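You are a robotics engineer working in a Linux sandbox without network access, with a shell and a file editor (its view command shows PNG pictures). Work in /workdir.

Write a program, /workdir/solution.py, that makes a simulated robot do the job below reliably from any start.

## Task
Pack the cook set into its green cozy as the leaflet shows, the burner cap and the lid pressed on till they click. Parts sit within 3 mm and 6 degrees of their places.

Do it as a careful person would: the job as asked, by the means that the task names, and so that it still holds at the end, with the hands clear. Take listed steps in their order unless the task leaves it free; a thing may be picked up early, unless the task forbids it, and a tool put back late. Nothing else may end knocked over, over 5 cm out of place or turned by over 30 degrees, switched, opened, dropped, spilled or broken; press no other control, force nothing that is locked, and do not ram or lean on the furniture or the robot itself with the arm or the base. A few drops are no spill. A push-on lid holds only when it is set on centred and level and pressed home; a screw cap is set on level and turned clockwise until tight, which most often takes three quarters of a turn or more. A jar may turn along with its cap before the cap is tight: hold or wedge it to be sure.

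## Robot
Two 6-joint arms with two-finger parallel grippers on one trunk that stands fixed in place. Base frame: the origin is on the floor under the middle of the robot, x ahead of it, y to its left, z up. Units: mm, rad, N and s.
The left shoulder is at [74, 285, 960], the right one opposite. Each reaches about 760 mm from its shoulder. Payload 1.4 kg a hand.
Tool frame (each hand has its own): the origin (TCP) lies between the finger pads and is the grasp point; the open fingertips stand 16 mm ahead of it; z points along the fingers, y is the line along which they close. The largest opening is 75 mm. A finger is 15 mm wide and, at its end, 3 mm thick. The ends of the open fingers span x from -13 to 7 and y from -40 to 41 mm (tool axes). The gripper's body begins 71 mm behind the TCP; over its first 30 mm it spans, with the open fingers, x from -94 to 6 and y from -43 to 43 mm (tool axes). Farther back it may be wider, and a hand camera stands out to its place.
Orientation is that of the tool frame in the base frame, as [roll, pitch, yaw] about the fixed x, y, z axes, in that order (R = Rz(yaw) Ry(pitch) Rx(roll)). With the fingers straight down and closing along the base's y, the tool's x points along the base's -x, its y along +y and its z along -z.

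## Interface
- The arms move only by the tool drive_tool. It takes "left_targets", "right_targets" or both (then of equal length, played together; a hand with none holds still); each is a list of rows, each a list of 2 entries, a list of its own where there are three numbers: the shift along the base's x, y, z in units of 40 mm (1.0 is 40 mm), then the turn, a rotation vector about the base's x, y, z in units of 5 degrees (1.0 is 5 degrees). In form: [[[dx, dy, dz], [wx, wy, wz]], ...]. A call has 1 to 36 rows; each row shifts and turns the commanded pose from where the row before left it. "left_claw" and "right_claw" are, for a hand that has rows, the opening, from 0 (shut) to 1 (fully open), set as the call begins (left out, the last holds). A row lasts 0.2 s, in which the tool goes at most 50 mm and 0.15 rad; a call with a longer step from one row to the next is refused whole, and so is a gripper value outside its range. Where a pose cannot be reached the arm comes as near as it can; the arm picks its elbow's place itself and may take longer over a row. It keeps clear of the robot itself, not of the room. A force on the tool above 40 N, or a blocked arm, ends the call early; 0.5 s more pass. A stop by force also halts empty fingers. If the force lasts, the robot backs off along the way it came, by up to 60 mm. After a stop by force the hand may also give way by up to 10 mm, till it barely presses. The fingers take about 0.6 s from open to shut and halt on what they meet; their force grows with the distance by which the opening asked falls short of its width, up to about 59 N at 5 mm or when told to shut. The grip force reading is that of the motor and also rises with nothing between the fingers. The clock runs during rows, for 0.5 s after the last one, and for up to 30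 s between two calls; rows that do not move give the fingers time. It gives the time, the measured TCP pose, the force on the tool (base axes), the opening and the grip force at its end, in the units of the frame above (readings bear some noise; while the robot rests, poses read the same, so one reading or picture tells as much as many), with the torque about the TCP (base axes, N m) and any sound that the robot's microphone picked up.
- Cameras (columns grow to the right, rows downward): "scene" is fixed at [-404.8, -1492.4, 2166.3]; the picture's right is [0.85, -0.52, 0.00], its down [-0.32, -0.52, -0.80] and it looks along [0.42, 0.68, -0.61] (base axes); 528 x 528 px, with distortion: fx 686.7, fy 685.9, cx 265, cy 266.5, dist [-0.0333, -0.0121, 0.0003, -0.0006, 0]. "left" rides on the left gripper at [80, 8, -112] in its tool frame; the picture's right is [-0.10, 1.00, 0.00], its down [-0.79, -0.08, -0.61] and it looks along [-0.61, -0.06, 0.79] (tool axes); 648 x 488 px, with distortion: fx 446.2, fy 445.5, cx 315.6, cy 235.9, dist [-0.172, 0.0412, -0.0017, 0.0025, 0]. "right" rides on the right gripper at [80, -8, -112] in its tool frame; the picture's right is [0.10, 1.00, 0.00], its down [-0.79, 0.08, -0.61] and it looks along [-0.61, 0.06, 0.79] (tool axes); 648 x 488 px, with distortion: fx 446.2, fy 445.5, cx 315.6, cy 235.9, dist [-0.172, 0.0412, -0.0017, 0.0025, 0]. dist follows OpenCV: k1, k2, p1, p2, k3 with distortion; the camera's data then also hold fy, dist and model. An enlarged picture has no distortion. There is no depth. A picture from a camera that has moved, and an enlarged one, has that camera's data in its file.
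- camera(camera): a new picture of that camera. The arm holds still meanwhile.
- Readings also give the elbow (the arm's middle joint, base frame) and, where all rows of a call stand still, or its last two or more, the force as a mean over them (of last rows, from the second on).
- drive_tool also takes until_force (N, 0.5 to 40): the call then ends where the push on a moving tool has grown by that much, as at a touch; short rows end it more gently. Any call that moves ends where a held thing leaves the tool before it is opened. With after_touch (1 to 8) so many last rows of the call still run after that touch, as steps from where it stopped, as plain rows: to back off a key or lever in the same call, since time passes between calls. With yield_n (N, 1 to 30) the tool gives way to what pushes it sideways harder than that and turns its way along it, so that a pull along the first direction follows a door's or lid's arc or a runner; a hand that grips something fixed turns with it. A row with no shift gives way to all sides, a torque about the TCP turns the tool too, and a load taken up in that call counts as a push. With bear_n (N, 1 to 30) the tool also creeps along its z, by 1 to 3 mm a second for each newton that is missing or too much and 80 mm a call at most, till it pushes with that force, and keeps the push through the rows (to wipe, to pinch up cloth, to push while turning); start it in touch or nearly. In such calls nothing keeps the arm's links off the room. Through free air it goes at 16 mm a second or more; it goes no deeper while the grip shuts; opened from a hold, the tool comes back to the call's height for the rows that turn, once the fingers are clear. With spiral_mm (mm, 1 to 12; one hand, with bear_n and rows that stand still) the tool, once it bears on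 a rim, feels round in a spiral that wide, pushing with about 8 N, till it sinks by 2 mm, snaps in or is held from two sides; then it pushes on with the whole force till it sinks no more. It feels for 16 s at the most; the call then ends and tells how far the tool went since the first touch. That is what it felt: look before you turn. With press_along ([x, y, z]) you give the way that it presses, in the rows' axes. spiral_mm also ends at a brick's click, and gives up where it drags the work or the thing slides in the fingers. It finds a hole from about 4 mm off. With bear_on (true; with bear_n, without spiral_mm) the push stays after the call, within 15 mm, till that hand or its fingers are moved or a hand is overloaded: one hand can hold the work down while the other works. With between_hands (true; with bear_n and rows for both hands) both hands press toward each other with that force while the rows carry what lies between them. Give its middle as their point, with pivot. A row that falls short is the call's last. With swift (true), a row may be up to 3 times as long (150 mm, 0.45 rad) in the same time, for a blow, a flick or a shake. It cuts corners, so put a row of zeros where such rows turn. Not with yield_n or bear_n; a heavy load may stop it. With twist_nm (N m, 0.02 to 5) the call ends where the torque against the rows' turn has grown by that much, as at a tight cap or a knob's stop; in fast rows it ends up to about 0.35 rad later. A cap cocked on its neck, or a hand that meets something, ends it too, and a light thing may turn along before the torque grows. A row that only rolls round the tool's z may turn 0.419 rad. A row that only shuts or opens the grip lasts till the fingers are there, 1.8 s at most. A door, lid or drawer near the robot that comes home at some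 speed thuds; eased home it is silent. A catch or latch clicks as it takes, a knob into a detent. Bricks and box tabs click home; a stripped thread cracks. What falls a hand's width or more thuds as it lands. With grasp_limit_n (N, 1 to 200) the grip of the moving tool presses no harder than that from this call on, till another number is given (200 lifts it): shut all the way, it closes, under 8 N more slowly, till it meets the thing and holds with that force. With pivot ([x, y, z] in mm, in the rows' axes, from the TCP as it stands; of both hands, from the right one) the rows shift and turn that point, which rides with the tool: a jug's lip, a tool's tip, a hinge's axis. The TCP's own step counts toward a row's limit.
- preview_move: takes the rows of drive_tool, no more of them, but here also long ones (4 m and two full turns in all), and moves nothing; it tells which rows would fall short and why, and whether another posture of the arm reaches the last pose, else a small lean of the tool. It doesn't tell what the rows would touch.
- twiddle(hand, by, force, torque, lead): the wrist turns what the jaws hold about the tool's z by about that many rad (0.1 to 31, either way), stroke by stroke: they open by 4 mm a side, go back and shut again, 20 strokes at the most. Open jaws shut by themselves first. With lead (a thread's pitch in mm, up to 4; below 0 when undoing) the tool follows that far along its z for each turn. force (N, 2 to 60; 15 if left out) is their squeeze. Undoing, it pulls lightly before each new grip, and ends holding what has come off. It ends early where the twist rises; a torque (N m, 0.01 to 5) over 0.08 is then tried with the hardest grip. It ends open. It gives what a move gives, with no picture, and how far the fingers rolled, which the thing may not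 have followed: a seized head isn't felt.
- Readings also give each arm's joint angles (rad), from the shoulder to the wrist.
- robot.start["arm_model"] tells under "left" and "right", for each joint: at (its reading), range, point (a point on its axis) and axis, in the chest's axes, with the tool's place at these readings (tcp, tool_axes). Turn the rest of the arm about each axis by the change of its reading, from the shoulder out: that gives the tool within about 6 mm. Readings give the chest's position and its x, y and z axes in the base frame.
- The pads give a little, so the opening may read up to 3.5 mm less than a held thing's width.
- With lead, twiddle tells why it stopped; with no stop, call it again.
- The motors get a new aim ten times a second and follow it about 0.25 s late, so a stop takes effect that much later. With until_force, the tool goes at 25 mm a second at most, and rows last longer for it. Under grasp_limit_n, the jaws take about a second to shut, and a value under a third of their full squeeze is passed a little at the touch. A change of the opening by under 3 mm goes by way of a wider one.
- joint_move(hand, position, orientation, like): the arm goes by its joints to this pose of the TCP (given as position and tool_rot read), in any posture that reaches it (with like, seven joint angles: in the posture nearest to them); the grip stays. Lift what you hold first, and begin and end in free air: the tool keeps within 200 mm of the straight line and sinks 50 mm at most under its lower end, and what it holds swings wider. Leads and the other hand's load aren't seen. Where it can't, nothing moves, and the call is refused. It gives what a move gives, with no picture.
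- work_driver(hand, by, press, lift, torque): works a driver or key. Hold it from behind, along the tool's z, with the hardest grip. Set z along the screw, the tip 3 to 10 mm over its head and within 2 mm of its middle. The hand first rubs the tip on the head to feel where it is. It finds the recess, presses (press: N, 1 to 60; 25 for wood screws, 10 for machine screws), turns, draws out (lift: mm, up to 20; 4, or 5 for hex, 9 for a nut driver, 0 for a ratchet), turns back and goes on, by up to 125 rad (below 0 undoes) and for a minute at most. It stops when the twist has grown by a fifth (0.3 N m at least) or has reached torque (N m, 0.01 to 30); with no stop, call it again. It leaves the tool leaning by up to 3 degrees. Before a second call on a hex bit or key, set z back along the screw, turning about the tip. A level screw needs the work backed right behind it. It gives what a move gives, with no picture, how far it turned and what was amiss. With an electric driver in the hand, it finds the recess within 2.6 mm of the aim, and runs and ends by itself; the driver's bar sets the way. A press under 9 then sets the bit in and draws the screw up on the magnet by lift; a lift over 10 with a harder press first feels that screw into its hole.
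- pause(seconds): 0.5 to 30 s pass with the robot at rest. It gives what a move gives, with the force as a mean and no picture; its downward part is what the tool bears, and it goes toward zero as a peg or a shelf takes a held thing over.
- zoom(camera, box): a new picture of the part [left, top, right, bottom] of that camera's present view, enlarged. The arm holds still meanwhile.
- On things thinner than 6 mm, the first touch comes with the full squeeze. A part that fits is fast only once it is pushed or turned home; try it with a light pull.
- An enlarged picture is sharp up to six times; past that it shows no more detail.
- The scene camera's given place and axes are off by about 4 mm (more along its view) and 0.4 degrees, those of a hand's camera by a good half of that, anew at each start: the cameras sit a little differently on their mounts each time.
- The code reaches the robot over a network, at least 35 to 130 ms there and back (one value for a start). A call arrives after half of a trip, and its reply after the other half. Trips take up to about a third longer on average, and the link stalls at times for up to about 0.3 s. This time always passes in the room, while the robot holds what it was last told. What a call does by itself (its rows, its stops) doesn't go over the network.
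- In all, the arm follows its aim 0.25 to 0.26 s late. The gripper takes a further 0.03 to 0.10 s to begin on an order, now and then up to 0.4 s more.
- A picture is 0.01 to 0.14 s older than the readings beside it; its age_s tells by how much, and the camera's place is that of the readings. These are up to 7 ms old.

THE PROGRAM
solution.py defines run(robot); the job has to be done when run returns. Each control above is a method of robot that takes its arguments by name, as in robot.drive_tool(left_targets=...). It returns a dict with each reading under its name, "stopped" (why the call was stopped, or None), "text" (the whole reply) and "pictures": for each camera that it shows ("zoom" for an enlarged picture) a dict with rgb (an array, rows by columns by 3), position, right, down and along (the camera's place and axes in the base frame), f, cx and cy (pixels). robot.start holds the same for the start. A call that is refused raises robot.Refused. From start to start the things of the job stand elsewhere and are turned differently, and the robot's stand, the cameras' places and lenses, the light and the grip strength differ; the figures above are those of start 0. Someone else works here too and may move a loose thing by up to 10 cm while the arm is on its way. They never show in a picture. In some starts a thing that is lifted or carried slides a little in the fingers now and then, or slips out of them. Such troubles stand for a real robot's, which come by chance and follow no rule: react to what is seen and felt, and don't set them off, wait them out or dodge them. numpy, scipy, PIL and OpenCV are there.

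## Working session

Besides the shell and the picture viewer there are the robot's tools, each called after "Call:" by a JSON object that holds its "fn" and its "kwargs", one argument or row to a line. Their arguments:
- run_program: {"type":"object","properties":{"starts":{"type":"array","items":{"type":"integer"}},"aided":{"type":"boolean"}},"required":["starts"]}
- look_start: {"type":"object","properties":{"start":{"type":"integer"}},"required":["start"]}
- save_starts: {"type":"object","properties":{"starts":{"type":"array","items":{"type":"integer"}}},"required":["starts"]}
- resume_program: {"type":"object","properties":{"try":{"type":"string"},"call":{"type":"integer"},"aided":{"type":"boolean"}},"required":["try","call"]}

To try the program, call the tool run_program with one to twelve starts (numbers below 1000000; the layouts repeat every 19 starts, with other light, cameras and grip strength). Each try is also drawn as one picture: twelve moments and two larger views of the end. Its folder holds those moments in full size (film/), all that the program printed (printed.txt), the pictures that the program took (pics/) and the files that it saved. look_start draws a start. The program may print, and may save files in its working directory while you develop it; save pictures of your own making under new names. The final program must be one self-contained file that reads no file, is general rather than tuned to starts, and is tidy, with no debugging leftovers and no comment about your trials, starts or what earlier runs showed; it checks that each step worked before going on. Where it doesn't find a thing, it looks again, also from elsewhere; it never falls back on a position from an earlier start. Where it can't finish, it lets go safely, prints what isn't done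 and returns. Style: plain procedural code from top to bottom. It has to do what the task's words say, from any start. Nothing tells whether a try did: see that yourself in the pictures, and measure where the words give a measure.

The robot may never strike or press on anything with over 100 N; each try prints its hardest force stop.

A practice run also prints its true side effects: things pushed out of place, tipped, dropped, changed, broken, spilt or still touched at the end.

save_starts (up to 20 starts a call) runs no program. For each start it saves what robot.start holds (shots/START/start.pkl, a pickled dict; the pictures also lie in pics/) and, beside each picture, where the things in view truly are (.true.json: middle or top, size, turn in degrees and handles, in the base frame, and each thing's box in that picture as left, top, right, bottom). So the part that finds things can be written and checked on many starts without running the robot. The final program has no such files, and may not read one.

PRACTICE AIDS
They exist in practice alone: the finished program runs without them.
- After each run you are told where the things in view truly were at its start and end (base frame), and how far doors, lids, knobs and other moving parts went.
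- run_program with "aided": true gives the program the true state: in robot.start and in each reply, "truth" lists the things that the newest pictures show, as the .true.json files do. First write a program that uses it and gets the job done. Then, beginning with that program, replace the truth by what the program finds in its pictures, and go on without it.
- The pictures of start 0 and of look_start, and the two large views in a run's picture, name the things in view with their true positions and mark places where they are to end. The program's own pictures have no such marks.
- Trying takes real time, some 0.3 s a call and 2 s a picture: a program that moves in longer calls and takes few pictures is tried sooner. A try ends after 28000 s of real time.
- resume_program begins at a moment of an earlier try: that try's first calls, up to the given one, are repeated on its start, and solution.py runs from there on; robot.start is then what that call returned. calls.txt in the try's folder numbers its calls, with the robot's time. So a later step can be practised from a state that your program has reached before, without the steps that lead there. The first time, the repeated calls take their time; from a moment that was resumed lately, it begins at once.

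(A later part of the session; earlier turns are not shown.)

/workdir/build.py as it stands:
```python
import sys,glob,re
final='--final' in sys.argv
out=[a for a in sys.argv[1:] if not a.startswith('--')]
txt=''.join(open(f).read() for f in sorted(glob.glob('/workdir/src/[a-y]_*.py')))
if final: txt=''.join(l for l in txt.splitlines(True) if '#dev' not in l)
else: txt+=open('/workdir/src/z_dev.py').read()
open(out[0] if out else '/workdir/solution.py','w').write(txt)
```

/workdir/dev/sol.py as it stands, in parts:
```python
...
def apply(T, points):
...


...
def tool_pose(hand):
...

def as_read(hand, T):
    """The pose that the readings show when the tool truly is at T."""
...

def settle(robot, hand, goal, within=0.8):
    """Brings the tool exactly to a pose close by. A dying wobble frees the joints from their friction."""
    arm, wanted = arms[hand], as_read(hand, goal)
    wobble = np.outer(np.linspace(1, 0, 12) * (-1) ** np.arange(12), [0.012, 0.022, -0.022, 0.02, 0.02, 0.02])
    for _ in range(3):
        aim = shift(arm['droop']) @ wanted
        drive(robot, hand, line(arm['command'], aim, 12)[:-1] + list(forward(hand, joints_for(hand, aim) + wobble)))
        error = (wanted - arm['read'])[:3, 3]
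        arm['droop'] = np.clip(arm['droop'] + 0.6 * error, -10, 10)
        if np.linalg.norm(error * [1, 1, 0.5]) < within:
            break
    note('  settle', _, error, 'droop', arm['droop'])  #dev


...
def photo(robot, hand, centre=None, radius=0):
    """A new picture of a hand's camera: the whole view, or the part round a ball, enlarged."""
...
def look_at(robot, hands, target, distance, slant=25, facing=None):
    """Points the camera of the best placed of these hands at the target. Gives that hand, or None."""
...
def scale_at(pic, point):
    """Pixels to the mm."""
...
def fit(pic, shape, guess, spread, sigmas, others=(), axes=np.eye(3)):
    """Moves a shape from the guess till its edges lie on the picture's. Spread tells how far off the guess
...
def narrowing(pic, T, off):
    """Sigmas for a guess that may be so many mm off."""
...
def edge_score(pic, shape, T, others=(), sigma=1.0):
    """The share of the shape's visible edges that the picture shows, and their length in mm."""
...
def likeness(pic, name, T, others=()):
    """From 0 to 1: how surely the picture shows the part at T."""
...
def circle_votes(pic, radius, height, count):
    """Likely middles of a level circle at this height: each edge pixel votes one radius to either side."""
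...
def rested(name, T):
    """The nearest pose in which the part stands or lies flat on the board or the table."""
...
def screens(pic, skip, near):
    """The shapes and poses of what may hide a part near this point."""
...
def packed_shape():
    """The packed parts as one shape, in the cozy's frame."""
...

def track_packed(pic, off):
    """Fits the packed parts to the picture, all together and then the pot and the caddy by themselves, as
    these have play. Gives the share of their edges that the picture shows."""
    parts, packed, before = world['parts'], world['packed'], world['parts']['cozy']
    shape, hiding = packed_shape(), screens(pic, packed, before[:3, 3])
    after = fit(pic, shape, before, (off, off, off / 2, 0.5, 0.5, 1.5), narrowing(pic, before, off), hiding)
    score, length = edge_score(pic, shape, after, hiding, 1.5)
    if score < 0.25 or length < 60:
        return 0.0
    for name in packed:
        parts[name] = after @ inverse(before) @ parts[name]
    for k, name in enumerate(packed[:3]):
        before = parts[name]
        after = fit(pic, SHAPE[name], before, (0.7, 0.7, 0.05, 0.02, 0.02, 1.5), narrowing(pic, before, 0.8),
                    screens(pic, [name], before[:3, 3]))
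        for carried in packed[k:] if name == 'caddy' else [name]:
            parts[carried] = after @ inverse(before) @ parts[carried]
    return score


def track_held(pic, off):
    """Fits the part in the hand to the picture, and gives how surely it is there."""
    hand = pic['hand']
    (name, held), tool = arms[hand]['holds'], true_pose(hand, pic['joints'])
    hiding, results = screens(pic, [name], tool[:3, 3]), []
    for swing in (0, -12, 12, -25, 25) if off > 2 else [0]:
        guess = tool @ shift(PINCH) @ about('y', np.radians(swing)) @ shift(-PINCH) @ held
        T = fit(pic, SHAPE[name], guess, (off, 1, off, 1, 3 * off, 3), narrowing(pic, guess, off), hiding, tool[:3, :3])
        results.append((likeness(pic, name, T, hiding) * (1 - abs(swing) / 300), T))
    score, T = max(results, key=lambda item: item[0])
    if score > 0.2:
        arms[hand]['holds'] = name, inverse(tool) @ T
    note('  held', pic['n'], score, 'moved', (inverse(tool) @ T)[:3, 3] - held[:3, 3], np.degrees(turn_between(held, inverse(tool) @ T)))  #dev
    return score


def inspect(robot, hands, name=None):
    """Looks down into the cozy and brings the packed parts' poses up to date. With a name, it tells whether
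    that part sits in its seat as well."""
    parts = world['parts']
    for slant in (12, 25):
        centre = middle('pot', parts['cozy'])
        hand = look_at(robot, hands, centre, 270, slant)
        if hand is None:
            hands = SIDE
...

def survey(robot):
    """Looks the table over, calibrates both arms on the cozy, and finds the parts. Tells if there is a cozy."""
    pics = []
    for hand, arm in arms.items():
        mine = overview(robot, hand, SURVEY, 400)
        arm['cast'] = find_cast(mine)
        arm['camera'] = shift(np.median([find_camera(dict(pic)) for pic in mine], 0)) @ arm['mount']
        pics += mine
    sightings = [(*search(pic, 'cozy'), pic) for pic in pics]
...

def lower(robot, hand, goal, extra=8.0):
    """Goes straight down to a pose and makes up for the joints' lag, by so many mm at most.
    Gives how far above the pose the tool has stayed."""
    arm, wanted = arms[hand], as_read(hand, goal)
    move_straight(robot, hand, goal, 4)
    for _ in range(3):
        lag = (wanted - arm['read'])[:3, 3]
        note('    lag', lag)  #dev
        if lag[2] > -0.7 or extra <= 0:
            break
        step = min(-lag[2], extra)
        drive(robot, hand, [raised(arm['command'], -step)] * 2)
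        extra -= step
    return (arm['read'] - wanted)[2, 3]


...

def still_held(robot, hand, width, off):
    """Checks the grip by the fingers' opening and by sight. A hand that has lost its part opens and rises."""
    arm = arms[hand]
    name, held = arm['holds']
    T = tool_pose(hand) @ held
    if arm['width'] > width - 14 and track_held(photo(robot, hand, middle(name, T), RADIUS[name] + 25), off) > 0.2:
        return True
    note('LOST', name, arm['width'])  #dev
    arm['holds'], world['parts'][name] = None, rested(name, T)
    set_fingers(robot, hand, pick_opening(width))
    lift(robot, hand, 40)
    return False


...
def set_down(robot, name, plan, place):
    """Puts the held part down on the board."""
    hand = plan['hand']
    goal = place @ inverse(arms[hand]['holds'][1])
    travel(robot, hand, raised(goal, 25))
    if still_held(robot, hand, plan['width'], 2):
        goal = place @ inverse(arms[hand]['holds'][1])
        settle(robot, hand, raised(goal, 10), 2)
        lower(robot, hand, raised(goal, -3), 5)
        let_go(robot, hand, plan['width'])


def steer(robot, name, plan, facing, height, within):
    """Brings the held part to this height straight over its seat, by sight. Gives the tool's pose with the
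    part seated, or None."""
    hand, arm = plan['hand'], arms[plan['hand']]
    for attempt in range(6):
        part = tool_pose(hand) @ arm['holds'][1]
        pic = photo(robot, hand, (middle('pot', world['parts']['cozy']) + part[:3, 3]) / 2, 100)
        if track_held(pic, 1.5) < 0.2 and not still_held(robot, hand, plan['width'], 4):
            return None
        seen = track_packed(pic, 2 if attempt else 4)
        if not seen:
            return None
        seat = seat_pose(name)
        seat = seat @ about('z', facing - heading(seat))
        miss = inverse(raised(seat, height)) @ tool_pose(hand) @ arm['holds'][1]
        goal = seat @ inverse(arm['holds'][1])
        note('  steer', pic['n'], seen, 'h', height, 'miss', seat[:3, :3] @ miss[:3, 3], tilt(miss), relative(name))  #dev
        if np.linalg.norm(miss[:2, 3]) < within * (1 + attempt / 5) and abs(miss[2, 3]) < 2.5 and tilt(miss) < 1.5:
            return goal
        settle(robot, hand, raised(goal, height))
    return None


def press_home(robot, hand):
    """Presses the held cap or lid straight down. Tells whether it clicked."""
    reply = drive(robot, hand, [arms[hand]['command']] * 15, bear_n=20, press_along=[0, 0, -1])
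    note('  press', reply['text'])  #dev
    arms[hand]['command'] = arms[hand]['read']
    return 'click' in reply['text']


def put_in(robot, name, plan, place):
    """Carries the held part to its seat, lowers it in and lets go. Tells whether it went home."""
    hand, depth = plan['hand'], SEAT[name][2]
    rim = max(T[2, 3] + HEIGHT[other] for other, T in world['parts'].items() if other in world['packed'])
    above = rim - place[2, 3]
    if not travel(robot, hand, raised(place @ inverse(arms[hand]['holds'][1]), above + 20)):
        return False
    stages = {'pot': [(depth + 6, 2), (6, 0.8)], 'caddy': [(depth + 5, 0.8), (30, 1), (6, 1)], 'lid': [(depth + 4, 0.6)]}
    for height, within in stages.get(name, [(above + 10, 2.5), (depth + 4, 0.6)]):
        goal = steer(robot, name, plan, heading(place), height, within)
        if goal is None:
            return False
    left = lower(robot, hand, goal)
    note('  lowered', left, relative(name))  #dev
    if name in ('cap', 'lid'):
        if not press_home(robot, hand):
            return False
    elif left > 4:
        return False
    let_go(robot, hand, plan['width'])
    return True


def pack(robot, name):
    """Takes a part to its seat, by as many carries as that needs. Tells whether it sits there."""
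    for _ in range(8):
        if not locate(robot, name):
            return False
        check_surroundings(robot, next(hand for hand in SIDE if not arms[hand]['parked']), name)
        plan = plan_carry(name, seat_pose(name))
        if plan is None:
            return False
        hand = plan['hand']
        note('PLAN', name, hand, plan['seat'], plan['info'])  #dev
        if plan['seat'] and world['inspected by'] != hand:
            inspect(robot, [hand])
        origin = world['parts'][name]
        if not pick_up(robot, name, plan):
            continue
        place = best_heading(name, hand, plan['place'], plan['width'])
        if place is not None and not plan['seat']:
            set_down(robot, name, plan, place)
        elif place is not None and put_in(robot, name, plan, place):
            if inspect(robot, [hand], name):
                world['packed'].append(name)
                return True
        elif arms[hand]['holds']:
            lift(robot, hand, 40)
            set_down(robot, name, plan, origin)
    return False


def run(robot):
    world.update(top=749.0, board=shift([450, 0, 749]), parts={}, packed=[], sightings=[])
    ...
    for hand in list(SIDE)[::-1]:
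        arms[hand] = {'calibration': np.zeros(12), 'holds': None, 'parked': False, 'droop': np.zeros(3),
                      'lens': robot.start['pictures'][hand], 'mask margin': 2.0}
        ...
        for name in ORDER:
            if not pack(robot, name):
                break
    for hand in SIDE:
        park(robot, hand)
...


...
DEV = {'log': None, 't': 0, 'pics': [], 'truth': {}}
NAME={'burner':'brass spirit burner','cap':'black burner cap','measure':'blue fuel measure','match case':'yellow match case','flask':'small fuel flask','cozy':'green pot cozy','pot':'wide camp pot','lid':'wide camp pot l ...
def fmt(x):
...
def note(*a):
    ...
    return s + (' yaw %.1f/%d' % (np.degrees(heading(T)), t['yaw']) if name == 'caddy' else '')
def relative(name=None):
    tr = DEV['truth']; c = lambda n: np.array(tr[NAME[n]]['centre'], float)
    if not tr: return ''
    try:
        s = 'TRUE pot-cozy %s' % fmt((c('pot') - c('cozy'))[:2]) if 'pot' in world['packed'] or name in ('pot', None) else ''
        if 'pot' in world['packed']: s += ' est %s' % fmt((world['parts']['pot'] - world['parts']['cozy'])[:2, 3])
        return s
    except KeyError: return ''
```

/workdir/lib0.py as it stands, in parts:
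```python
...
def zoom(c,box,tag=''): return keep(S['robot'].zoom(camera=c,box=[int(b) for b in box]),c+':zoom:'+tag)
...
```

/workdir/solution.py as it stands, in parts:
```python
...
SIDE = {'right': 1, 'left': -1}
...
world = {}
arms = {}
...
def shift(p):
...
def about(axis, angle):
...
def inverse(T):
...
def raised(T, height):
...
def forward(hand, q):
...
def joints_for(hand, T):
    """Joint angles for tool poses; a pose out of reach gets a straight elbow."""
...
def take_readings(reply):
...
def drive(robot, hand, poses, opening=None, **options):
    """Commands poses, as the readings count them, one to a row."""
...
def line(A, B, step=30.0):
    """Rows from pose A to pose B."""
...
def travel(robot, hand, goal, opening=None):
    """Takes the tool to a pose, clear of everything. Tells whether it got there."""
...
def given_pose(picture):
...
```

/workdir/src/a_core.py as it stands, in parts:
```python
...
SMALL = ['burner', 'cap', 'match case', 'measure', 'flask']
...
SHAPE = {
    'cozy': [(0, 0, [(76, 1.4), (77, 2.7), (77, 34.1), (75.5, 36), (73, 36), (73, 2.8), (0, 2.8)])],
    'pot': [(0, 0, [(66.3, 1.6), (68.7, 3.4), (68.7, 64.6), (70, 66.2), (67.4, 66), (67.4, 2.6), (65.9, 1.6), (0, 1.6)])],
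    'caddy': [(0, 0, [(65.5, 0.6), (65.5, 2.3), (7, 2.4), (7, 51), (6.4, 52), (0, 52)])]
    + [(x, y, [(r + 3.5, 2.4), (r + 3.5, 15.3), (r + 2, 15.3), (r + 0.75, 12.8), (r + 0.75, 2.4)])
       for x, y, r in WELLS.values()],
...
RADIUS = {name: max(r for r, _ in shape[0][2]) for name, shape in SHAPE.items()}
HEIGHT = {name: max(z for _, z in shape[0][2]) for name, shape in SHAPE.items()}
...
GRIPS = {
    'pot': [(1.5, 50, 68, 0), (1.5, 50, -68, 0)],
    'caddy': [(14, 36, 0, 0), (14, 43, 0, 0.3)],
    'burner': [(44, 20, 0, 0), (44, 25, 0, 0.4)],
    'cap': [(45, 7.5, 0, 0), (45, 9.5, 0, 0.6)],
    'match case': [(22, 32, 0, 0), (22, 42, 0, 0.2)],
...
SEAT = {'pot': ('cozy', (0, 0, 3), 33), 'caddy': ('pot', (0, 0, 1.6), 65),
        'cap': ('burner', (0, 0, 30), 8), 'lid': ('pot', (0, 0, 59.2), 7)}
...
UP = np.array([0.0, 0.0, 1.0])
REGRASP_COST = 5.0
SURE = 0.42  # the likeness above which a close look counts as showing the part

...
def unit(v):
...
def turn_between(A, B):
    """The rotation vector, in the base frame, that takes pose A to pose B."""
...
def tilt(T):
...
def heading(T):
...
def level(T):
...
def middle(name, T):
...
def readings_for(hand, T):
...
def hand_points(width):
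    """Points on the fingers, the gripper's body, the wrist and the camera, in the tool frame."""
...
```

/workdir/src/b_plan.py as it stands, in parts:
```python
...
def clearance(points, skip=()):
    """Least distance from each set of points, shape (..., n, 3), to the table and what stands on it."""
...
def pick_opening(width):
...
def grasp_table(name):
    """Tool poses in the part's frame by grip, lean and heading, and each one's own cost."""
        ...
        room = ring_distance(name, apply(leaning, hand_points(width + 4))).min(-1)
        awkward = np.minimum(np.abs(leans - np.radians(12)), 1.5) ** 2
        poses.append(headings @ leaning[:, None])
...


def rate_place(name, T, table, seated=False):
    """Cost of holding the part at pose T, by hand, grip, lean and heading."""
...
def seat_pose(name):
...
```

View /workdir/m.png

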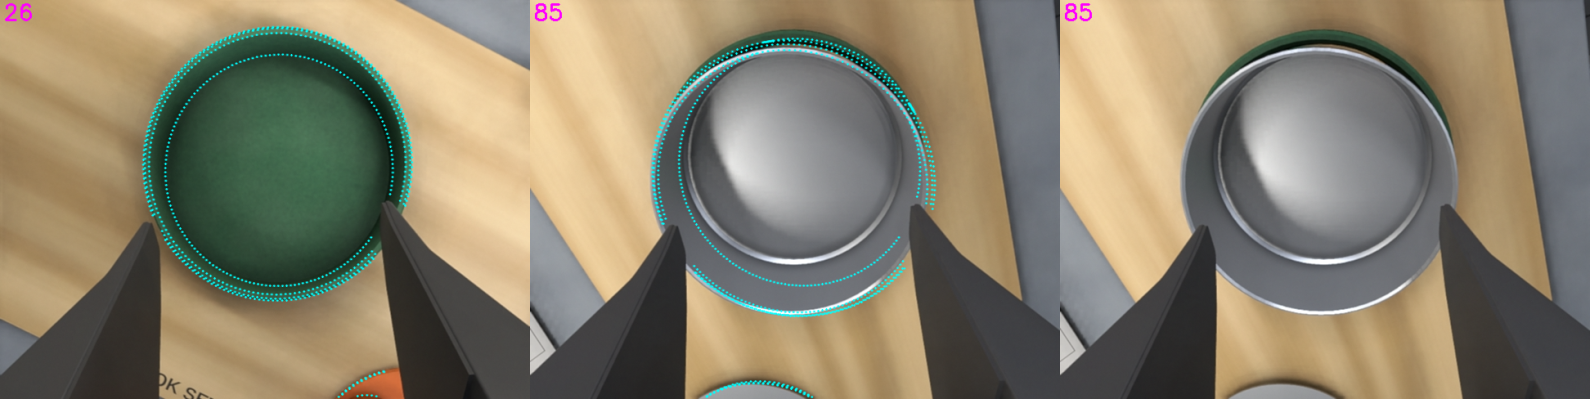

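```bash
cd /workdir && cat > exp.py <<'EOF'
def run(robot):
    for h in SIDE: arms[h]={'calibration':np.zeros(12),'holds':None,'parked':False,'droop':np.zeros(3),'lens':robot.start['pictures'][h],'mask margin':2.0,'cast':np.zeros(2)}
    take_readings(robot.start)
    for h,a in arms.items(): a['command']=a['read']; a['mount']=a['camera']=inverse(a['read'])@given_pose(a['lens'])
    world.update(top=749.,parts={},board=shift([450,0,749])); L=[]; h='right'; rng=np.random.default_rng(int(arms[h]['read'][0,3]*10))
    def seen(): return given_pose(robot.zoom(camera=h,box=[300,200,360,245])['pictures']['zoom'])@inverse(arms[h]['mount'])
    S={'S1':[12,22,-22,20,20,20],'S2':[7,17,-17,14,12,12],'S3':[6,14,-14,11,10,10],'S4':[7,17,-17,14,-12,12]}
    seq=np.r_[np.linspace(1,.3,11),0]*(-1)**np.arange(12)
    for k in range(4):
        T=shift([470+rng.uniform(-40,50),rng.uniform(-40,60),880])@about('z',np.radians(rng.uniform(20,70)))@about('y',np.pi-np.radians(rng.uniform(20,40)))
        travel(robot,h,T)
        for i in rng.permutation(12):
            s,d=list(S)[i%4],i//4
            T=shift(rng.uniform(-3,3,3))@T; q=joints_for(h,T)
            drive(robot,h,list(forward(h,q+np.outer(seq,S[s])*1e-3))); A=seen()
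            B=raised(T,-7)
            if d==0: rows=line(T,B,4)
            if d==1: rows=line(T,B,1.01)
            if d==2: rows=list(forward(h,joints_for(h,np.array(line(T,B,1.01)+[B]*5))+np.outer(np.r_[[.8]*7,.7,.6,.5,.4,0]*(-1)**np.arange(12),S['S3'])*1e-3))
            drive(robot,h,rows); C=seen(); L.append((k,s,d,T,A,C))
    pickle.dump(L,open('d.pkl','wb'))
EOF
python3 build.py && cat exp.py >> solution.py
```

```text
(no output)
```

Call:
{"fn": "run_program", "kwargs": {
  "starts": [15,12],
  "aided": true
}}

```text
start 15: the program ran to its end; ended at 258 s after 197 calls; force stops 0; side effects: none; picture: runs/014_start15/film.png
truly, at the start (base frame, mm): wide camp pot middle [374.0, 228.0, 782.0], turned -159.0 degrees; orange caddy middle [370.0, -188.0, 775.0], turned -98.0 degrees; brass spirit burner middle [593.0, -347.0, 768.0], turned -6.0 degrees; small fuel flask middle [612.0, -176.0, 774.0], turned 4.0 degrees; blue fuel measure middle [425.0, -337.0, 770.0], turned -149.0 degrees; yellow match case middle [444.0, -383.0, 774.0], turned -173.0 degrees; black burner cap middle [514.0, -242.0, 756.0], turned 180.0 degrees; wide camp pot lid middle [574.0, 300.0, 761.0], turned -73.0 degrees; cook set board middle [479.0, -20.0, 744.0], turned -90.0 degrees; green pot cozy middle [504.0, -20.0, 767.0], turned -90.0 degrees
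truly, at the end (base frame, mm): wide camp pot middle [374.0, 228.0, 782.0], turned -159.0 degrees; orange caddy middle [370.0, -188.0, 775.0], turned -98.0 degrees; brass spirit burner middle [593.0, -347.0, 768.0], turned -6.0 degrees; small fuel flask middle [612.0, -176.0, 774.0], turned 4.0 degrees; blue fuel measure middle [425.0, -337.0, 770.0], turned -149.0 degrees; yellow match case middle [444.0, -383.0, 774.0], turned -173.0 degrees; black burner cap middle [514.0, -242.0, 756.0], turned 180.0 degrees; wide camp pot lid middle [574.0, 300.0, 761.0], turned -73.0 degrees; green pot cozy middle [504.0, -20.0, 767.0], turned -90.0 degrees; cook set board middle [479.0, -20.0, 744.0], turned -90.0 degrees; cook set leaflet middle [775.0, -59.0, 873.0], turned -95.0 degrees

start 12: the program ran to its end; ended at 258 s after 197 calls; force stops 0; side effects: none; picture: runs/014_start12/film.png
truly, at the start (base frame, mm): wide camp pot middle [330.0, 255.0, 782.0], turned 84.0 degrees; orange caddy middle [380.0, -136.0, 775.0], turned 97.0 degrees; brass spirit burner middle [519.0, -50.0, 768.0], turned -90.0 degrees; small fuel flask middle [415.0, -276.0, 774.0], turned 107.0 degrees; blue fuel measure middle [330.0, -279.0, 770.0], turned 102.0 degrees; yellow match case middle [534.0, -111.0, 774.0], turned 125.0 degrees; black burner cap middle [520.0, -279.0, 756.0], turned 35.0 degrees; wide camp pot lid middle [535.0, 423.0, 761.0], turned 79.0 degrees; green pot cozy middle [454.0, 80.0, 767.0], turned -90.0 degrees; cook set board middle [429.0, 80.0, 744.0], turned -90.0 degrees; cook set leaflet middle [721.0, 56.0, 873.0], turned -93.0 degrees
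truly, at the end (base frame, mm): wide camp pot middle [330.0, 255.0, 782.0], turned 84.0 degrees; orange caddy middle [380.0, -136.0, 775.0], turned 97.0 degrees; brass spirit burner middle [519.0, -50.0, 768.0], turned -90.0 degrees; small fuel flask middle [415.0, -276.0, 774.0], turned 107.0 degrees; blue fuel measure middle [330.0, -279.0, 770.0], turned 102.0 degrees; yellow match case middle [534.0, -111.0, 774.0], turned 125.0 degrees; black burner cap middle [520.0, -279.0, 756.0], turned 35.0 degrees; wide camp pot lid middle [535.0, 423.0, 761.0], turned 79.0 degrees; green pot cozy middle [454.0, 80.0, 767.0], turned -90.0 degrees; cook set board middle [429.0, 80.0, 744.0], turned -90.0 degrees; cook set leaflet middle [721.0, 56.0, 873.0], turned -93.0 degrees
```

```bash
cd /workdir/dev && cat > f4.py <<'EOF'
from sol import *
np.set_printoptions(precision=2,suppress=True)
rows=[]
for s in(15,12):
    L=pickle.load(open(f'../runs/014_start{s}/d.pkl','rb'))
    for k,S,d,T,A,C in L:
        a=np.arctan2(T[1,3]+300,T[0,3]-60); R=about('z',-a)[:3,:3]; f=[0,0,35]
        rows.append((s*10+k,S,d,R@(apply(A,f)-apply(T,f)),R@(apply(C,f)-apply(A,f))))
m={g:np.mean([r[3] for r in rows if r[0]==g],0) for g in {r[0] for r in rows}}
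print(np.array(list(m.values())).T)
for S in('S1','S2','S3','S4'):
    e=np.array([r[3]-m[r[0]] for r in rows if r[1]==S]); print(S,e.mean(0),e.std(0))
for d in range(3):
    e=np.array([r[4] for r in rows if r[2]==d]); print('D',d,e.mean(0),e.std(0),np.abs(e).max(0))
EOF
python3 f4.py
```

```text
[[-0.05 -1.23 -0.68 -0.85 -1.74 -0.39 -0.36  0.28]
 [-0.64  0.1  -0.18 -0.95 -1.54 -0.21 -0.66 -0.1 ]
 [ 0.59 -0.62 -0.66 -0.91 -0.31 -0.35  0.46 -0.32]]
S1 [-0.01  0.04 -0.26] [0.81 0.58 1.46]
S2 [0.16 0.   0.46] [0.73 0.54 1.11]
S3 [ 0.06  0.08 -0.04] [0.65 0.56 1.56]
S4 [-0.21 -0.12 -0.16] [0.55 0.71 1.3 ]
D 0 [ 0.8 -0.  -4.2] [1.35 0.69 2.98] [ 2.73  1.54 11.35]
D 1 [ 0.79  0.22 -3.88] [1.14 0.66 1.96] [2.96 1.41 8.85]
D 2 [ 0.27 -0.21 -6.42] [0.86 0.7  1.74] [ 2.59  1.8  10.68]
```

```bash
cd /workdir && python3 - <<'EOF'
a=open('src/a_core.py').read()
a=a.replace("'pot': [(1.5, 50, 68, 0), (1.5, 50, -68, 0)],","'pot': [(1.5, 50, 68, 0), (1.5, 50, -68, 0), (1.5, 60, 68, 1.5), (1.5, 60, -68, 1.5)],")
a=a.replace("REGRASP_COST = 5.0\n","TREMBLE = np.array([6, 15, -15, 12, -10, 10]) / 1000  # just enough to free each joint from its friction\nREGRASP_COST = 5.0\n")
open('src/a_core.py','w').write(a)
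b=open('src/b_plan.py').read()
b=b.replace("awkward = np.minimum(np.abs(leans - np.radians(12)), 1.5) ** 2","awkward = np.minimum(np.abs(leans - np.radians(5)), 1.5) ** 2")
open('src/b_plan.py','w').write(b)
c=open('src/c_move.py').read()
c=c[:c.index('def settle')]+'''def aim_for(hand, goal):
    """The pose to command for the tool to come to rest at the goal."""
    return forward(hand, readings_for(hand, goal) + arms[hand]['droop'])


def glide(robot, hand, goal, step):
    """Goes straight to a pose close by. A slight tremble, which dies away there, keeps the joints from sticking."""
    aim = aim_for(hand, goal)
    rows = joints_for(hand, np.array(line(arms[hand]['command'], aim, step) + [aim] * 8))
    swing = np.r_[np.full(len(rows) - 8, 0.9), np.linspace(0.9, 0.3, 7), 0] * (-1) ** np.arange(len(rows))
    return drive(robot, hand, list(forward(hand, rows + np.outer(swing, TREMBLE))))


def settle(robot, hand, goal):
    """Glides to a pose in free air, and learns by how much the joints droop there."""
    arm = arms[hand]
    for _ in range(3):
        glide(robot, hand, goal, 6)
        miss = (as_read(hand, goal) - arm['read'])[:3, 3]
        close = np.linalg.norm(miss * [1, 1, 0.6]) < 2.2
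        error = readings_for(hand, goal) - joints_for(hand, arm['read'])
        arm['droop'] = np.clip(arm['droop'] + (0.4 if close else 0.8) * error, -0.05, 0.05)
        if close:
            break
    note('  settle', _, miss, 'droop', arm['droop'] * 1000)  #dev


def set_fingers(robot, hand, opening, **options):
    return drive(robot, hand, [arms[hand]['command']] * 5, opening, **options)
'''
open('src/c_move.py','w').write(c)

g=open('src/g_track.py').read()
g=g[:g.index('def track_packed')]+'''def move_packed(names, before, after):
    for name in names:
        world['parts'][name] = after @ inverse(before) @ world['parts'][name]


def track_packed(pic, off):
    """Fits the packed parts to the picture: all together, then the cozy, the pot and the caddy by themselves,
    as there is play between them. Gives the share of their edges that the picture shows."""
    parts, packed, before = world['parts'], world['packed'], world['parts']['cozy']
    shape, hiding = packed_shape(), screens(pic, packed, before[:3, 3])
    after = fit(pic, shape, before, (off, off, off / 3, 0.5, 0.5, 1.5), narrowing(pic, before, off), hiding)
    score, length = edge_score(pic, shape, after, hiding, 1.5)
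    if score < 0.25 or length < 60:
        return 0.0
    move_packed(packed, before, after)
    play = 0.5 if arms[pic['hand']]['holds'] else 2
    for k, name in enumerate(packed[:3]):
        before = parts[name]
        after = fit(pic, SHAPE[name], before, (play, play, 0.05, 0.02, 0.02, 2 * play), narrowing(pic, before, play),
                    screens(pic, [name], before[:3, 3]))
        move_packed([n for n in packed[k:] if n != 'lid'] if name == 'caddy' else [name], before, after)
    return score


def find_packed(pic):
    """Finds the packed parts in a picture, wherever they may have been moved."""
    before, shape = world['parts']['cozy'], packed_shape()
    radius, height = (68.7, 69) if 'pot' in world['packed'] else (75, 36)
    turns = np.radians(np.arange(0, 360, 8) if 'caddy' in world['packed'] else [0])
    poses = [shift(centre - UP * height) @ about('z', heading(before) + angle)
             for centre in circle_votes(pic, radius, world['top'] + height, 3) for angle in turns
             if np.linalg.norm((centre - before[:3, 3])[:2]) < 130]
    sigma = 2 * scale_at(pic, before[:3, 3])
    move_packed(world['packed'], before, max([before] + poses, key=lambda T: edge_score(pic, shape, T, (), sigma)[0]))
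    return track_packed(pic, 4)


'''+g[g.index('def track_held'):g.index('def inspect')]+'''def inspect(robot, hands):
    """Looks into the cozy and brings the packed parts' poses up to date. Gives the hand that saw them, or None."""
    for distance, slant in ((280, 30), (380, 25)):
        centre = middle('pot', world['parts']['cozy'])
        hand = look_at(robot, hands, centre, distance, slant) or look_at(robot, SIDE, centre, distance, slant)
        pic = photo(robot, hand, centre, 105) if distance < 300 else photo(robot, hand)
        score = track_packed(pic, 4) if distance < 300 else find_packed(pic)
        note('inspect', hand, pic['n'], score, relative())  #dev
        if score > 0.45:
            world['inspected by'] = hand
            return hand
    return None


def is_seated(robot, hand, name):
    """Checks by sight that the part sits in its seat, and counts it as packed if so."""
    parts, known = world['parts'], dict(world['parts'])
    world['packed'].append(name)
    parts[name][2, 3] = seat_pose(name)[2, 3]
    parts[name] = level(parts[name])
    hand = inspect(robot, [hand])
    if hand:
        seat = seat_pose(name)
        pic = photo(robot, hand, middle(name, seat), RADIUS[name] + 25)
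        track_packed(pic, 1) if name not in SMALL else None
        hiding = screens(pic, [name], seat[:3, 3])
        fits = [fit(pic, SHAPE[name], raised(parts[name], up), (3, 3, 3, 3, 3, 4), narrowing(pic, seat, 2), hiding) for up in (0, 5, 12)]
        score, T = max([(likeness(pic, name, T, hiding), T) for T in fits], key=lambda item: item[0])
        miss = inverse(seat_pose(name)) @ T
        note('seated?', name, pic['n'], score, 'miss', miss[:3, 3], tilt(miss), 'yaw %.1f' % np.degrees(heading(miss)), relative(name))  #dev
        if score > 0.3 and np.linalg.norm(miss[:2, 3]) < (6 if name == 'pot' else 3) and abs(miss[2, 3]) < 3 and tilt(miss) < 5:
            return True
    world['packed'].remove(name)
    parts.update(known)
    world['inspected by'] = None
    return False


'''+g[g.index('def survey'):]
g=g.replace("""    parts[name][2, 3] = seat_pose(name)[2, 3]
    parts[name] = level(parts[name])
""","""    parts[name] = raised(level(parts[name]), seat_pose(name)[2, 3] - parts[name][2, 3])
""").replace("        track_packed(pic, 1) if name not in SMALL else None\n","")
open('src/g_track.py','w').write(g)

h=open('src/h_act.py').read()
h=h[:h.index('def lower')]+'''def lower(robot, hand, goal, step=1.5):
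    """Glides down to a pose, and a little further if the tool hangs back. Gives how far above it the tool stays."""
    for extra in (0, 3, 6):
        glide(robot, hand, raised(goal, -extra), step)
        lag = (arms[hand]['read'] - as_read(hand, goal))[:3, 3]
        note('    lag', lag)  #dev
        if lag[2] < 2:
            break
    return lag[2]


def lift(robot, hand, height):
    drive(robot, hand, line(arms[hand]['command'], aim_for(hand, raised(tool_pose(hand), height)), 8))


def let_go(robot, hand, width):
    """Opens the fingers as far as there is room, and draws them up off the part."""
    arm, tool = arms[hand], tool_pose(hand)
    name, held = arm['holds']
    roomy = [more for more in (24, 18, 14, 10) if clearance(apply(tool, hand_points(width + more))) > 3]
    set_fingers(robot, hand, width + max(roomy, default=6))
    arm['holds'], arm['droop'], world['parts'][name] = None, np.zeros(6), tool @ held
    glide(robot, hand, raised(tool, 25), 4)
    lift(robot, hand, max(world['top'] + 80 - tool[2, 3], 10))


def reach_round(robot, hand, name, grasp, opening):
    """Steers the open fingers round the part by sight. Tells whether it was where it was expected."""
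    parts = world['parts']
    planned = parts[name]
    if not travel(robot, hand, raised(planned @ grasp, 45), opening):
        return False
    for height in (12, 0):
        pic = photo(robot, hand, middle(name, parts[name]), RADIUS[name] + 40)
        hiding = screens(pic, [name], planned[:3, 3])
        T = fit(pic, SHAPE[name], parts[name], (8, 8, 2, 1, 1, 3), narrowing(pic, planned, 3 if height else 1.5), hiding)
        score = likeness(pic, name, T, hiding)
        note('  approach', pic['n'], score, 'moved', middle(name, T) - middle(name, parts[name]), np.degrees(turn_between(parts[name], T)))  #dev
        if score < 0.3 or np.linalg.norm(middle(name, T) - middle(name, planned)) > 20:
            lift(robot, hand, 50)
            return False
        move_packed(world['packed'] if name in world['packed'] else [name], parts[name], T)
        if height:
            settle(robot, hand, raised(T @ grasp, height))
    lower(robot, hand, parts[name] @ grasp, 2.5)
    return True


def pick_up(robot, name, plan):
    """Grips the part and lifts it. Tells whether it is held."""
    hand, arm, parts = plan['hand'], arms[plan['hand']], world['parts']
    if not reach_round(robot, hand, name, plan['grasp'], pick_opening(plan['width'])):
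        return False
    set_fingers(robot, hand, 0)
    held = inverse(tool_pose(hand)) @ parts.pop(name)
    note('  grip', 'width', arm['width'], 'off', (held @ plan['grasp'])[:3, 3])  #dev
    held[1, 3] = inverse(plan['grasp'])[1, 3]
    arm['holds'] = name, held
    lift(robot, hand, 30)
    return still_held(robot, hand, plan['width'], 3)


'''+h[h.index('def still_held'):]
h=h.replace("    arm['holds'], world['parts'][name] = None, rested(name, T)\n","    arm['holds'], arm['droop'], world['parts'][name] = None, np.zeros(6), rested(name, T)\n")
h=h.replace("""        settle(robot, hand, raised(goal, 10), 2)
        lower(robot, hand, raised(goal, -3), 5)
""","""        settle(robot, hand, raised(goal, 12))
        glide(robot, hand, raised(goal, -5), 2)
""")
h=h[:h.index('def steer')]+'''def steer(robot, name, plan, facing, height, within):
    """Brings the held part to this height straight over its seat, by sight. Gives the tool's pose with the
    part seated, or None."""
    hand, arm = plan['hand'], arms[plan['hand']]
    for attempt in range(7):
        part = tool_pose(hand) @ arm['holds'][1]
        pic = photo(robot, hand, part[:3, 3], 75) if name in SMALL else photo(robot, hand)
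        if track_held(pic, 1.5) < 0.2 and not still_held(robot, hand, plan['width'], 4):
            return None
        seen = track_packed(pic, 1.5 if attempt else 3)
        if not seen:
            return None
        seat = seat_pose(name)
        seat = seat @ about('z', facing - heading(seat))
        miss = inverse(raised(seat, height)) @ tool_pose(hand) @ arm['holds'][1]
        goal = seat @ inverse(arm['holds'][1])
        note('  steer', pic['n'], seen, 'h', height, 'miss', seat[:3, :3] @ miss[:3, 3], tilt(miss), relative(name))  #dev
        if attempt and np.linalg.norm(miss[:2, 3]) < within + attempt / 5 and abs(miss[2, 3]) < 4 and tilt(miss) < 2:
            return goal
        settle(robot, hand, raised(goal, height))
    return None


'''+h[h.index('def press_home'):]
h=h.replace("""    stages = {'pot': [(depth + 6, 2), (6, 0.8)], 'caddy': [(depth + 5, 0.8), (30, 1), (6, 1)], 'lid': [(depth + 4, 0.6)]}
    for height, within in stages.get(name, [(above + 10, 2.5), (depth + 4, 0.6)]):
""","""    settle(robot, hand, raised(place @ inverse(arms[hand]['holds'][1]), above + 15))
    for height, within in [(above + 10, 2.5)] * (name in SMALL) + [(depth + 6, 0.9)]:
""")
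h=h.replace("""    left = lower(robot, hand, goal)
""","""    glide(robot, hand, raised(goal, depth - 3), 1)
    left = lower(robot, hand, raised(goal, -1), 2.5) - 1
""")
h=h.replace("""            if inspect(robot, [hand], name):
                world['packed'].append(name)
                return True
""","""            if is_seated(robot, hand, name):
                return True
""")
h=h.replace("def run(robot):",'''def centre_pot(robot, limit):
    """Brings the pot to the middle of the cozy: the fingers close on its wall, or on the lid's knob, at the
    spot where that ought to be. Tells whether the pot is within the limit."""
    parts, name = world['parts'], 'lid' if 'lid' in world['packed'] else 'pot'
    table, own = grasp_table(name)
    for _ in range(4):
        offset = (parts['pot'] - parts['cozy'])[:3, 3] * [1, 1, 0]
        if np.linalg.norm(offset) < limit:
            return True
        centred = shift(-offset) @ parts[name]
        askew = 1 - np.abs((centred @ table)[..., :3, 1] @ unit(offset))
        cost = rate_place(name, centred, table, seated=True) + own + 20 * askew
        if np.isinf(cost.min()):
            break
        h, *grip = np.unravel_index(cost.argmin(), cost.shape)
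        hand, opening = list(SIDE)[h], GRIPS[name][grip[0]][0] + 14
        note('CENTRE', hand, offset, cost.min(), askew[tuple(grip)])  #dev
        if reach_round(robot, hand, name, inverse(parts[name]) @ centred @ table[tuple(grip)], opening):
            set_fingers(robot, hand, 0, grasp_limit_n=7)
            set_fingers(robot, hand, opening, grasp_limit_n=200)
            glide(robot, hand, raised(tool_pose(hand), 30), 4)
            move_packed(world['packed'][1:], parts[name], shift(-offset) @ parts[name])
        inspect(robot, [hand])
    return np.linalg.norm((parts['pot'] - parts['cozy'])[:2, 3]) < limit


def run(robot):''')
h=h.replace("""            if not pack(robot, name):
                break
""","""            if name == 'lid':
                centre_pot(robot, 1.5)
            if not pack(robot, name):
                break
            if name == 'pot':
                centre_pot(robot, 2)
        if 'pot' in world['packed'] and not centre_pot(robot, 2.5):
            print('The pot is not in the middle of the cozy.')
""").replace("'droop': np.zeros(3)","'droop': np.zeros(6)")
open('src/h_act.py','w').write(h)
z=open('src/z_dev.py').read()
z=z[:z.index('def relative')]+'''def relative(name=None):
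    tr = DEV['truth']; c = lambda n: np.array(tr[NAME[n]]['centre'], float)
    if not tr: return ''
    try:
        if name in (None, 'pot'):
            return 'TRUE pot-cozy %s' % fmt((c('pot') - c('cozy'))[:2]) + (' est %s' % fmt((world['parts']['pot'] - world['parts']['cozy'])[:2, 3]) if 'pot' in world['packed'] else '')
        parent, place, _ = SEAT[name]; seat = c(parent) - UP * HEIGHT[parent] / 2 + apply(about('z', np.radians(tr[NAME[parent]]['yaw'])), place)
        return 'TRUE %s t%d' % (fmt(c(name) - UP * HEIGHT[name] / 2 - seat), tr[NAME[name]]['tilt'])
    except KeyError: return ''
'''
open('src/z_dev.py','w').write(z)
EOF
python3 build.py dev/sol.py; python3 build.py; python3 -m pyflakes solution.py 2>&1 | head
```

```text
python3.13: No module named pyflakes
```

Call:
{"fn": "run_program", "kwargs": {
  "starts": [15,12],
  "aided": true
}}

```text
start 15: the program ran to its end; ended at 1064 s after 507 calls; force stops 1, the hardest at 40 N; side effects: none; picture: runs/015_start15/film.png
truly, at the start (base frame, mm): wide camp pot middle [374.0, 228.0, 782.0], turned -159.0 degrees; orange caddy middle [370.0, -188.0, 775.0], turned -98.0 degrees; brass spirit burner middle [593.0, -347.0, 768.0], turned -6.0 degrees; small fuel flask middle [612.0, -176.0, 774.0], turned 4.0 degrees; blue fuel measure middle [425.0, -337.0, 770.0], turned -149.0 degrees; yellow match case middle [444.0, -383.0, 774.0], turned -173.0 degrees; black burner cap middle [514.0, -242.0, 756.0], turned 180.0 degrees; wide camp pot lid middle [574.0, 300.0, 761.0], turned -73.0 degrees; cook set board middle [479.0, -20.0, 744.0], turned -90.0 degrees; green pot cozy middle [504.0, -20.0, 767.0], turned -90.0 degrees
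truly, at the end (base frame, mm): wide camp pot middle [492.0, -107.0, 787.0], turned 128.0 degrees; orange caddy middle [492.0, -107.0, 783.0], turned -76.0 degrees; brass spirit burner middle [483.0, -71.0, 780.0], turned 116.0 degrees; small fuel flask middle [658.0, -171.0, 766.0], turned -26.0 degrees; blue fuel measure middle [426.0, -337.0, 770.0], turned -149.0 degrees; yellow match case middle [445.0, -383.0, 774.0], turned -173.0 degrees; black burner cap middle [529.0, -84.0, 776.0], turned -69.0 degrees; wide camp pot lid middle [574.0, 300.0, 761.0], turned -73.0 degrees; green pot cozy middle [493.0, -108.0, 767.0], turned -72.0 degrees
Not packed: cap, match case, measure, flask, lid

start 12: the program ran to its end; ended at 1021 s after 408 calls; force stops 0; side effects: none; picture: runs/015_start12/film.png
truly, at the start (base frame, mm): wide camp pot middle [330.0, 255.0, 782.0], turned 84.0 degrees; orange caddy middle [380.0, -136.0, 775.0], turned 97.0 degrees; brass spirit burner middle [519.0, -50.0, 768.0], turned -90.0 degrees; small fuel flask middle [415.0, -276.0, 774.0], turned 107.0 degrees; blue fuel measure middle [330.0, -279.0, 770.0], turned 102.0 degrees; yellow match case middle [534.0, -111.0, 774.0], turned 125.0 degrees; black burner cap middle [520.0, -279.0, 756.0], turned 35.0 degrees; wide camp pot lid middle [535.0, 423.0, 761.0], turned 79.0 degrees; green pot cozy middle [454.0, 80.0, 767.0], turned -90.0 degrees; cook set board middle [429.0, 80.0, 744.0], turned -90.0 degrees; cook set leaflet middle [721.0, 56.0, 873.0], turned -93.0 degrees
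truly, at the end (base frame, mm): wide camp pot middle [475.0, 223.0, 787.0], turned -37.0 degrees; orange caddy middle [391.0, -141.0, 775.0], turned 98.0 degrees; brass spirit burner middle [519.0, -50.0, 768.0], turned -90.0 degrees; small fuel flask middle [415.0, -276.0, 774.0], turned 107.0 degrees; blue fuel measure middle [330.0, -279.0, 770.0], turned 102.0 degrees; yellow match case middle [534.0, -111.0, 774.0], turned 125.0 degrees; black burner cap middle [520.0, -279.0, 756.0], turned 35.0 degrees; wide camp pot lid middle [535.0, 423.0, 761.0], turned 79.0 degrees; green pot cozy middle [475.0, 222.0, 767.0], turned -118.0 degrees; teal pack towel middle [465.0, -662.0, 761.0]; cook set board middle [429.0, 80.0, 744.0], turned -90.0 degrees
Not packed: caddy, burner, cap, match case, measure, flask, lid
```

```bash
cd /workdir && sed -n 12,200p runs/015_start15/log.txt | grep -v "held\|settle" | cut -c1-190 | head -75
```

```text
  172 confirm pot left 24 0.74 [-11.6 -1.2 3.5] tilt 0.2/0 
  172 PLAN pot left True g1 lean 25 cost 0.5 (pick 0.2 put 0.3)
  179 inspect left 26 0.90 TRUE pot-cozy [-130.0 248.0]
  183   approach 27 0.58 moved [4.2 0.7 -1.8] [1.1 0.3 -0.0]
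  186   approach 28 0.54 moved [-0.5 -1.6 0.2] [-0.9 -0.5 0.5]
  190     lag [-1.1 0.6 -1.3]
  192   grip width 2.80 off [-1.2 -1.0 -0.6]
  193   heading 0.00 0.32
  203   steer 30 0.84 h 39 miss [-6.0 2.2 7.3] 0.49 TRUE pot-cozy [-5.0 2.0]
  206   steer 31 0.76 h 39 miss [-0.0 0.4 2.3] 0.09 TRUE pot-cozy [1.0 1.0]
  215     lag [0.8 -2.7 2.2]
  218     lag [1.9 -1.6 2.4]
  220     lag [1.7 -2.7 2.1]
  220   lowered 1.13 TRUE pot-cozy [1.0 -1.0]
  231 inspect left 32 0.72 TRUE pot-cozy [1.0 -1.0] est [0.8 -1.8]
  231 seated? pot 33 0.60 miss [-1.9 1.0 4.2] 0.14 yaw -67.7 TRUE pot-cozy [1.0 -1.0] est [0.8 -1.8]
  233 confirm pot left 34 0.50 [-9.5 2.0 3.5] tilt 2.2/0 
  233 PLAN pot right True g1 lean 30 cost 0.6 (pick 0.5 put 0.2)
  248 inspect right 36 0.88 TRUE pot-cozy [1.0 -1.0]
  251   approach 37 0.66 moved [-0.7 -4.4 -2.0] [3.1 0.4 -0.9]
  255   approach 38 0.52 moved [-0.7 1.5 -0.1] [-0.7 -0.3 -3.0]
  259     lag [0.4 0.9 -1.3]
  260   grip width 2.60 off [-1.0 -0.6 -1.2]
  262   heading 0.00 0.17
  269   steer 40 0.81 h 39 miss [7.0 1.7 10.5] 0.88 TRUE pot-cozy [5.0 3.0]
  272   steer 41 0.83 h 39 miss [-2.9 0.2 -1.2] 0.24 TRUE pot-cozy [-5.0 1.0]
  274   steer 42 0.85 h 39 miss [-0.7 0.2 -1.7] 0.11 TRUE pot-cozy [-3.0 1.0]
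  284     lag [1.0 0.3 1.8]
  284   lowered 0.84 TRUE pot-cozy [1.0 0.0]
  293 inspect right 43 0.80 TRUE pot-cozy [1.0 0.0] est [0.7 0.1]
  293 seated? pot 44 0.65 miss [-2.0 -1.1 2.9] 0.41 yaw -78.5 TRUE pot-cozy [1.0 0.0] est [0.7 0.1]
  298 confirm caddy right 45 0.85 [-10.5 -1.3 3.4] tilt 0.5/0 yaw -98.8/-98 
  298 moved? cap 0.44 [268.6 -120.9 -6.4] tilt 0.1/0
  308 confirm cap right 47 0.00 no truth 
  308 PLAN caddy right True g0 lean 20 cost 0.4 (pick 0.2 put 0.2)
  314   approach 48 0.82 moved [-1.1 1.5 -0.6] [-0.1 0.2 0.1]
  317   approach 49 0.82 moved [-0.0 -0.4 0.3] [0.1 -0.1 -0.1]
  321     lag [-1.2 0.9 0.1]
  322   grip width 12.90 off [-0.3 -1.5 0.3]
  324   heading 0.00 0.19
  332   steer 51 0.88 h 71 miss [-1.0 -0.1 9.4] 0.16 TRUE [-1.0 0.0 79.5] t0
  335   steer 52 0.80 h 71 miss [-2.0 -0.4 -1.7] 0.09 TRUE [-1.0 0.0 68.5] t0
  338   steer 53 0.83 h 71 miss [-2.1 -0.6 -0.6] 0.08 TRUE [-1.0 0.0 69.5] t0
  341   steer 54 0.80 h 71 miss [0.4 1.0 0.5] 0.15 TRUE [1.0 0.0 69.5] t0
  353     lag [0.6 0.8 5.6]
  355     lag [1.0 0.2 5.0]
  358     lag [1.3 0.7 4.8]
  358   lowered 3.83 TRUE [1.0 0.0 1.5] t0
  368 inspect right 55 0.80 TRUE pot-cozy [0.0 -1.0] est [0.8 -1.3]
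  368 seated? caddy 56 0.80 miss [-0.0 0.5 2.4] 0.68 yaw 0.3 TRUE [1.0 0.0 1.5] t0
  373 confirm burner right 57 0.74 [-10.3 -1.7 0.5] tilt 0.4/0 
  373 PLAN burner right True g1 lean 35 cost 1.5 (pick 0.8 put 0.7)
  380   approach 59 0.74 moved [-1.1 1.6 -1.3] [-0.0 0.4 0.2]
  384   approach 60 0.68 moved [0.9 -1.8 1.0] [-0.1 -0.2 0.0]
  387     lag [0.2 1.0 -0.2]
  389   grip width 42.40 off [-0.3 0.0 -0.1]
  390   heading 0.00 0.89
  401   steer 62 0.77 h 72.14 miss [1.9 -2.5 4.6] 0.08 TRUE [2.0 0.0 74.6] t1
  404   steer 63 0.82 h 72.14 miss [-2.9 -1.2 -0.3] 0.27 TRUE [-3.0 1.0 70.6] t1
  407   steer 64 0.83 h 72.14 miss [0.2 -0.2 1.2] 0.12 TRUE [0.0 2.0 72.6] t1
  407   steer 65 0.83 h 19 miss [0.1 -0.1 54.3] 0.22 TRUE [0.0 2.0 72.6] t1
  411   steer 66 0.67 h 19 miss [-0.4 0.1 -2.0] 0.17 TRUE [-1.0 0.0 15.6] t1
  419     lag [1.5 1.9 4.9]
  421     lag [2.3 1.1 4.1]
  424     lag [2.4 1.8 3.6]
  424   lowered 2.65 TRUE [0.0 1.0 2.6] t1
  436 inspect right 67 0.74 TRUE pot-cozy [0.0 0.0] est [0.2 -1.2]
  436 seated? burner 68 0.71 miss [-0.2 0.0 2.1] 0.35 yaw -158.2 TRUE [0.0 1.0 1.6] t0
  440 confirm cap right 69 0.88 [-10.1 -0.8 1.1] tilt 0.2/0 
  440 PLAN cap right True g1 lean -15 cost 5.8 (pick 2.6 put 3.3)
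  450   approach 71 0.48 moved [0.8 -0.3 -0.6] [0.2 0.2 -0.8]
  453   approach 72 0.37 moved [-0.1 0.7 0.7] [-0.1 0.1 -0.4]
  457     lag [-0.0 0.7 -0.8]
  458   grip width 44.10 off [0.1 0.3 -0.8]
  460   heading 0.00 2.78
```

```bash
cd /workdir && sed -n 12,300p runs/015_start12/log.txt | grep -v "held\|settle\|approach\|lag" | cut -c1-170 | head -36
```

```text
  175 confirm pot left 24 0.73 [-8.1 4.2 5.4] tilt 0.4/0 
  175 PLAN pot left True g1 lean 20 cost 0.4 (pick 0.2 put 0.2)
  184 inspect left 26 0.88 TRUE pot-cozy [-124.0 175.0]
  196   grip width 2.80 off [0.5 -0.4 -0.4]
  198   heading 0.00 0.24
  208   steer 30 0.77 h 39 miss [-1.1 1.5 6.9] 0.41 TRUE pot-cozy [0.0 2.0]
  211   steer 31 0.81 h 39 miss [2.0 0.6 -0.2] 0.06 TRUE pot-cozy [2.0 1.0]
  214   steer 32 0.80 h 39 miss [1.9 -0.8 -0.5] 0.09 TRUE pot-cozy [2.0 0.0]
  216   steer 33 0.83 h 39 miss [0.4 -0.1 -2.7] 0.17 TRUE pot-cozy [0.0 2.0]
  225   lowered -0.28 TRUE pot-cozy [-1.0 0.0]
  234 inspect left 34 0.80 TRUE pot-cozy [-1.0 0.0] est [0.3 -0.3]
  234 seated? pot 35 0.64 miss [-2.8 2.1 2.9] 0.35 yaw -81.2 TRUE pot-cozy [-1.0 0.0] est [0.3 -0.3]
  239 confirm caddy left 36 0.82 [-5.3 1.3 8.7] tilt 0.9/0 yaw 98.0/98 
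  239 PLAN caddy left True g0 lean 25 cost 0.9 (pick 0.5 put 0.3)
  261   grip width 12.90 off [0.3 -0.3 2.1]
  262   heading 0.00 0.34
  262 route left room -1
  273   steer 41 0.84 h 71 miss [2.5 2.9 6.5] 0.22 TRUE [1.0 0.0 76.5] t1
  276   steer 42 0.77 h 71 miss [-4.4 -0.5 -0.7] 0.25 TRUE [-4.0 -3.0 67.5] t1
  278   steer 43 0.78 h 71 miss [0.0 1.5 -0.9] 0.24 TRUE [0.0 -2.0 66.5] t1
  281   steer 44 0.78 h 71 miss [-0.1 -0.7 2.2] 0.18 TRUE [0.0 -4.0 68.5] t0
  298   lowered 5.48 TRUE [1.0 -1.0 1.5] t0
  300 route left room -1
  326 confirm caddy left 46 0.82 [-4.5 1.2 9.0] tilt 0.9/0 yaw 98.1/97 
  326 PLAN caddy left True g0 lean 25 cost 0.9 (pick 0.5 put 0.3)
  353   grip width 12.40 off [1.3 -0.0 1.8]
  355   heading 0.00 0.35
  355 route left room -1
  365   steer 51 0.81 h 71 miss [1.1 -0.0 9.3] 0.21 TRUE [1.0 -4.0 75.5] t1
  368   steer 52 0.75 h 71 miss [1.1 -2.3 -0.9] 0.26 TRUE [1.0 -5.0 66.5] t1
  371   steer 53 0.81 h 71 miss [-0.4 -0.7 2.7] 0.13 TRUE [-1.0 -3.0 69.5] t0
  388   lowered 5.94 TRUE [1.0 -1.0 2.5] t0
  390 route left room -1
  420 confirm caddy left 55 0.82 [-4.6 1.1 9.0] tilt 0.9/0 yaw 98.1/98 
  420 moved? flask 0.47 [12.7 -46.8 -18.9] tilt 77.1/0
  434 route right room 11
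```

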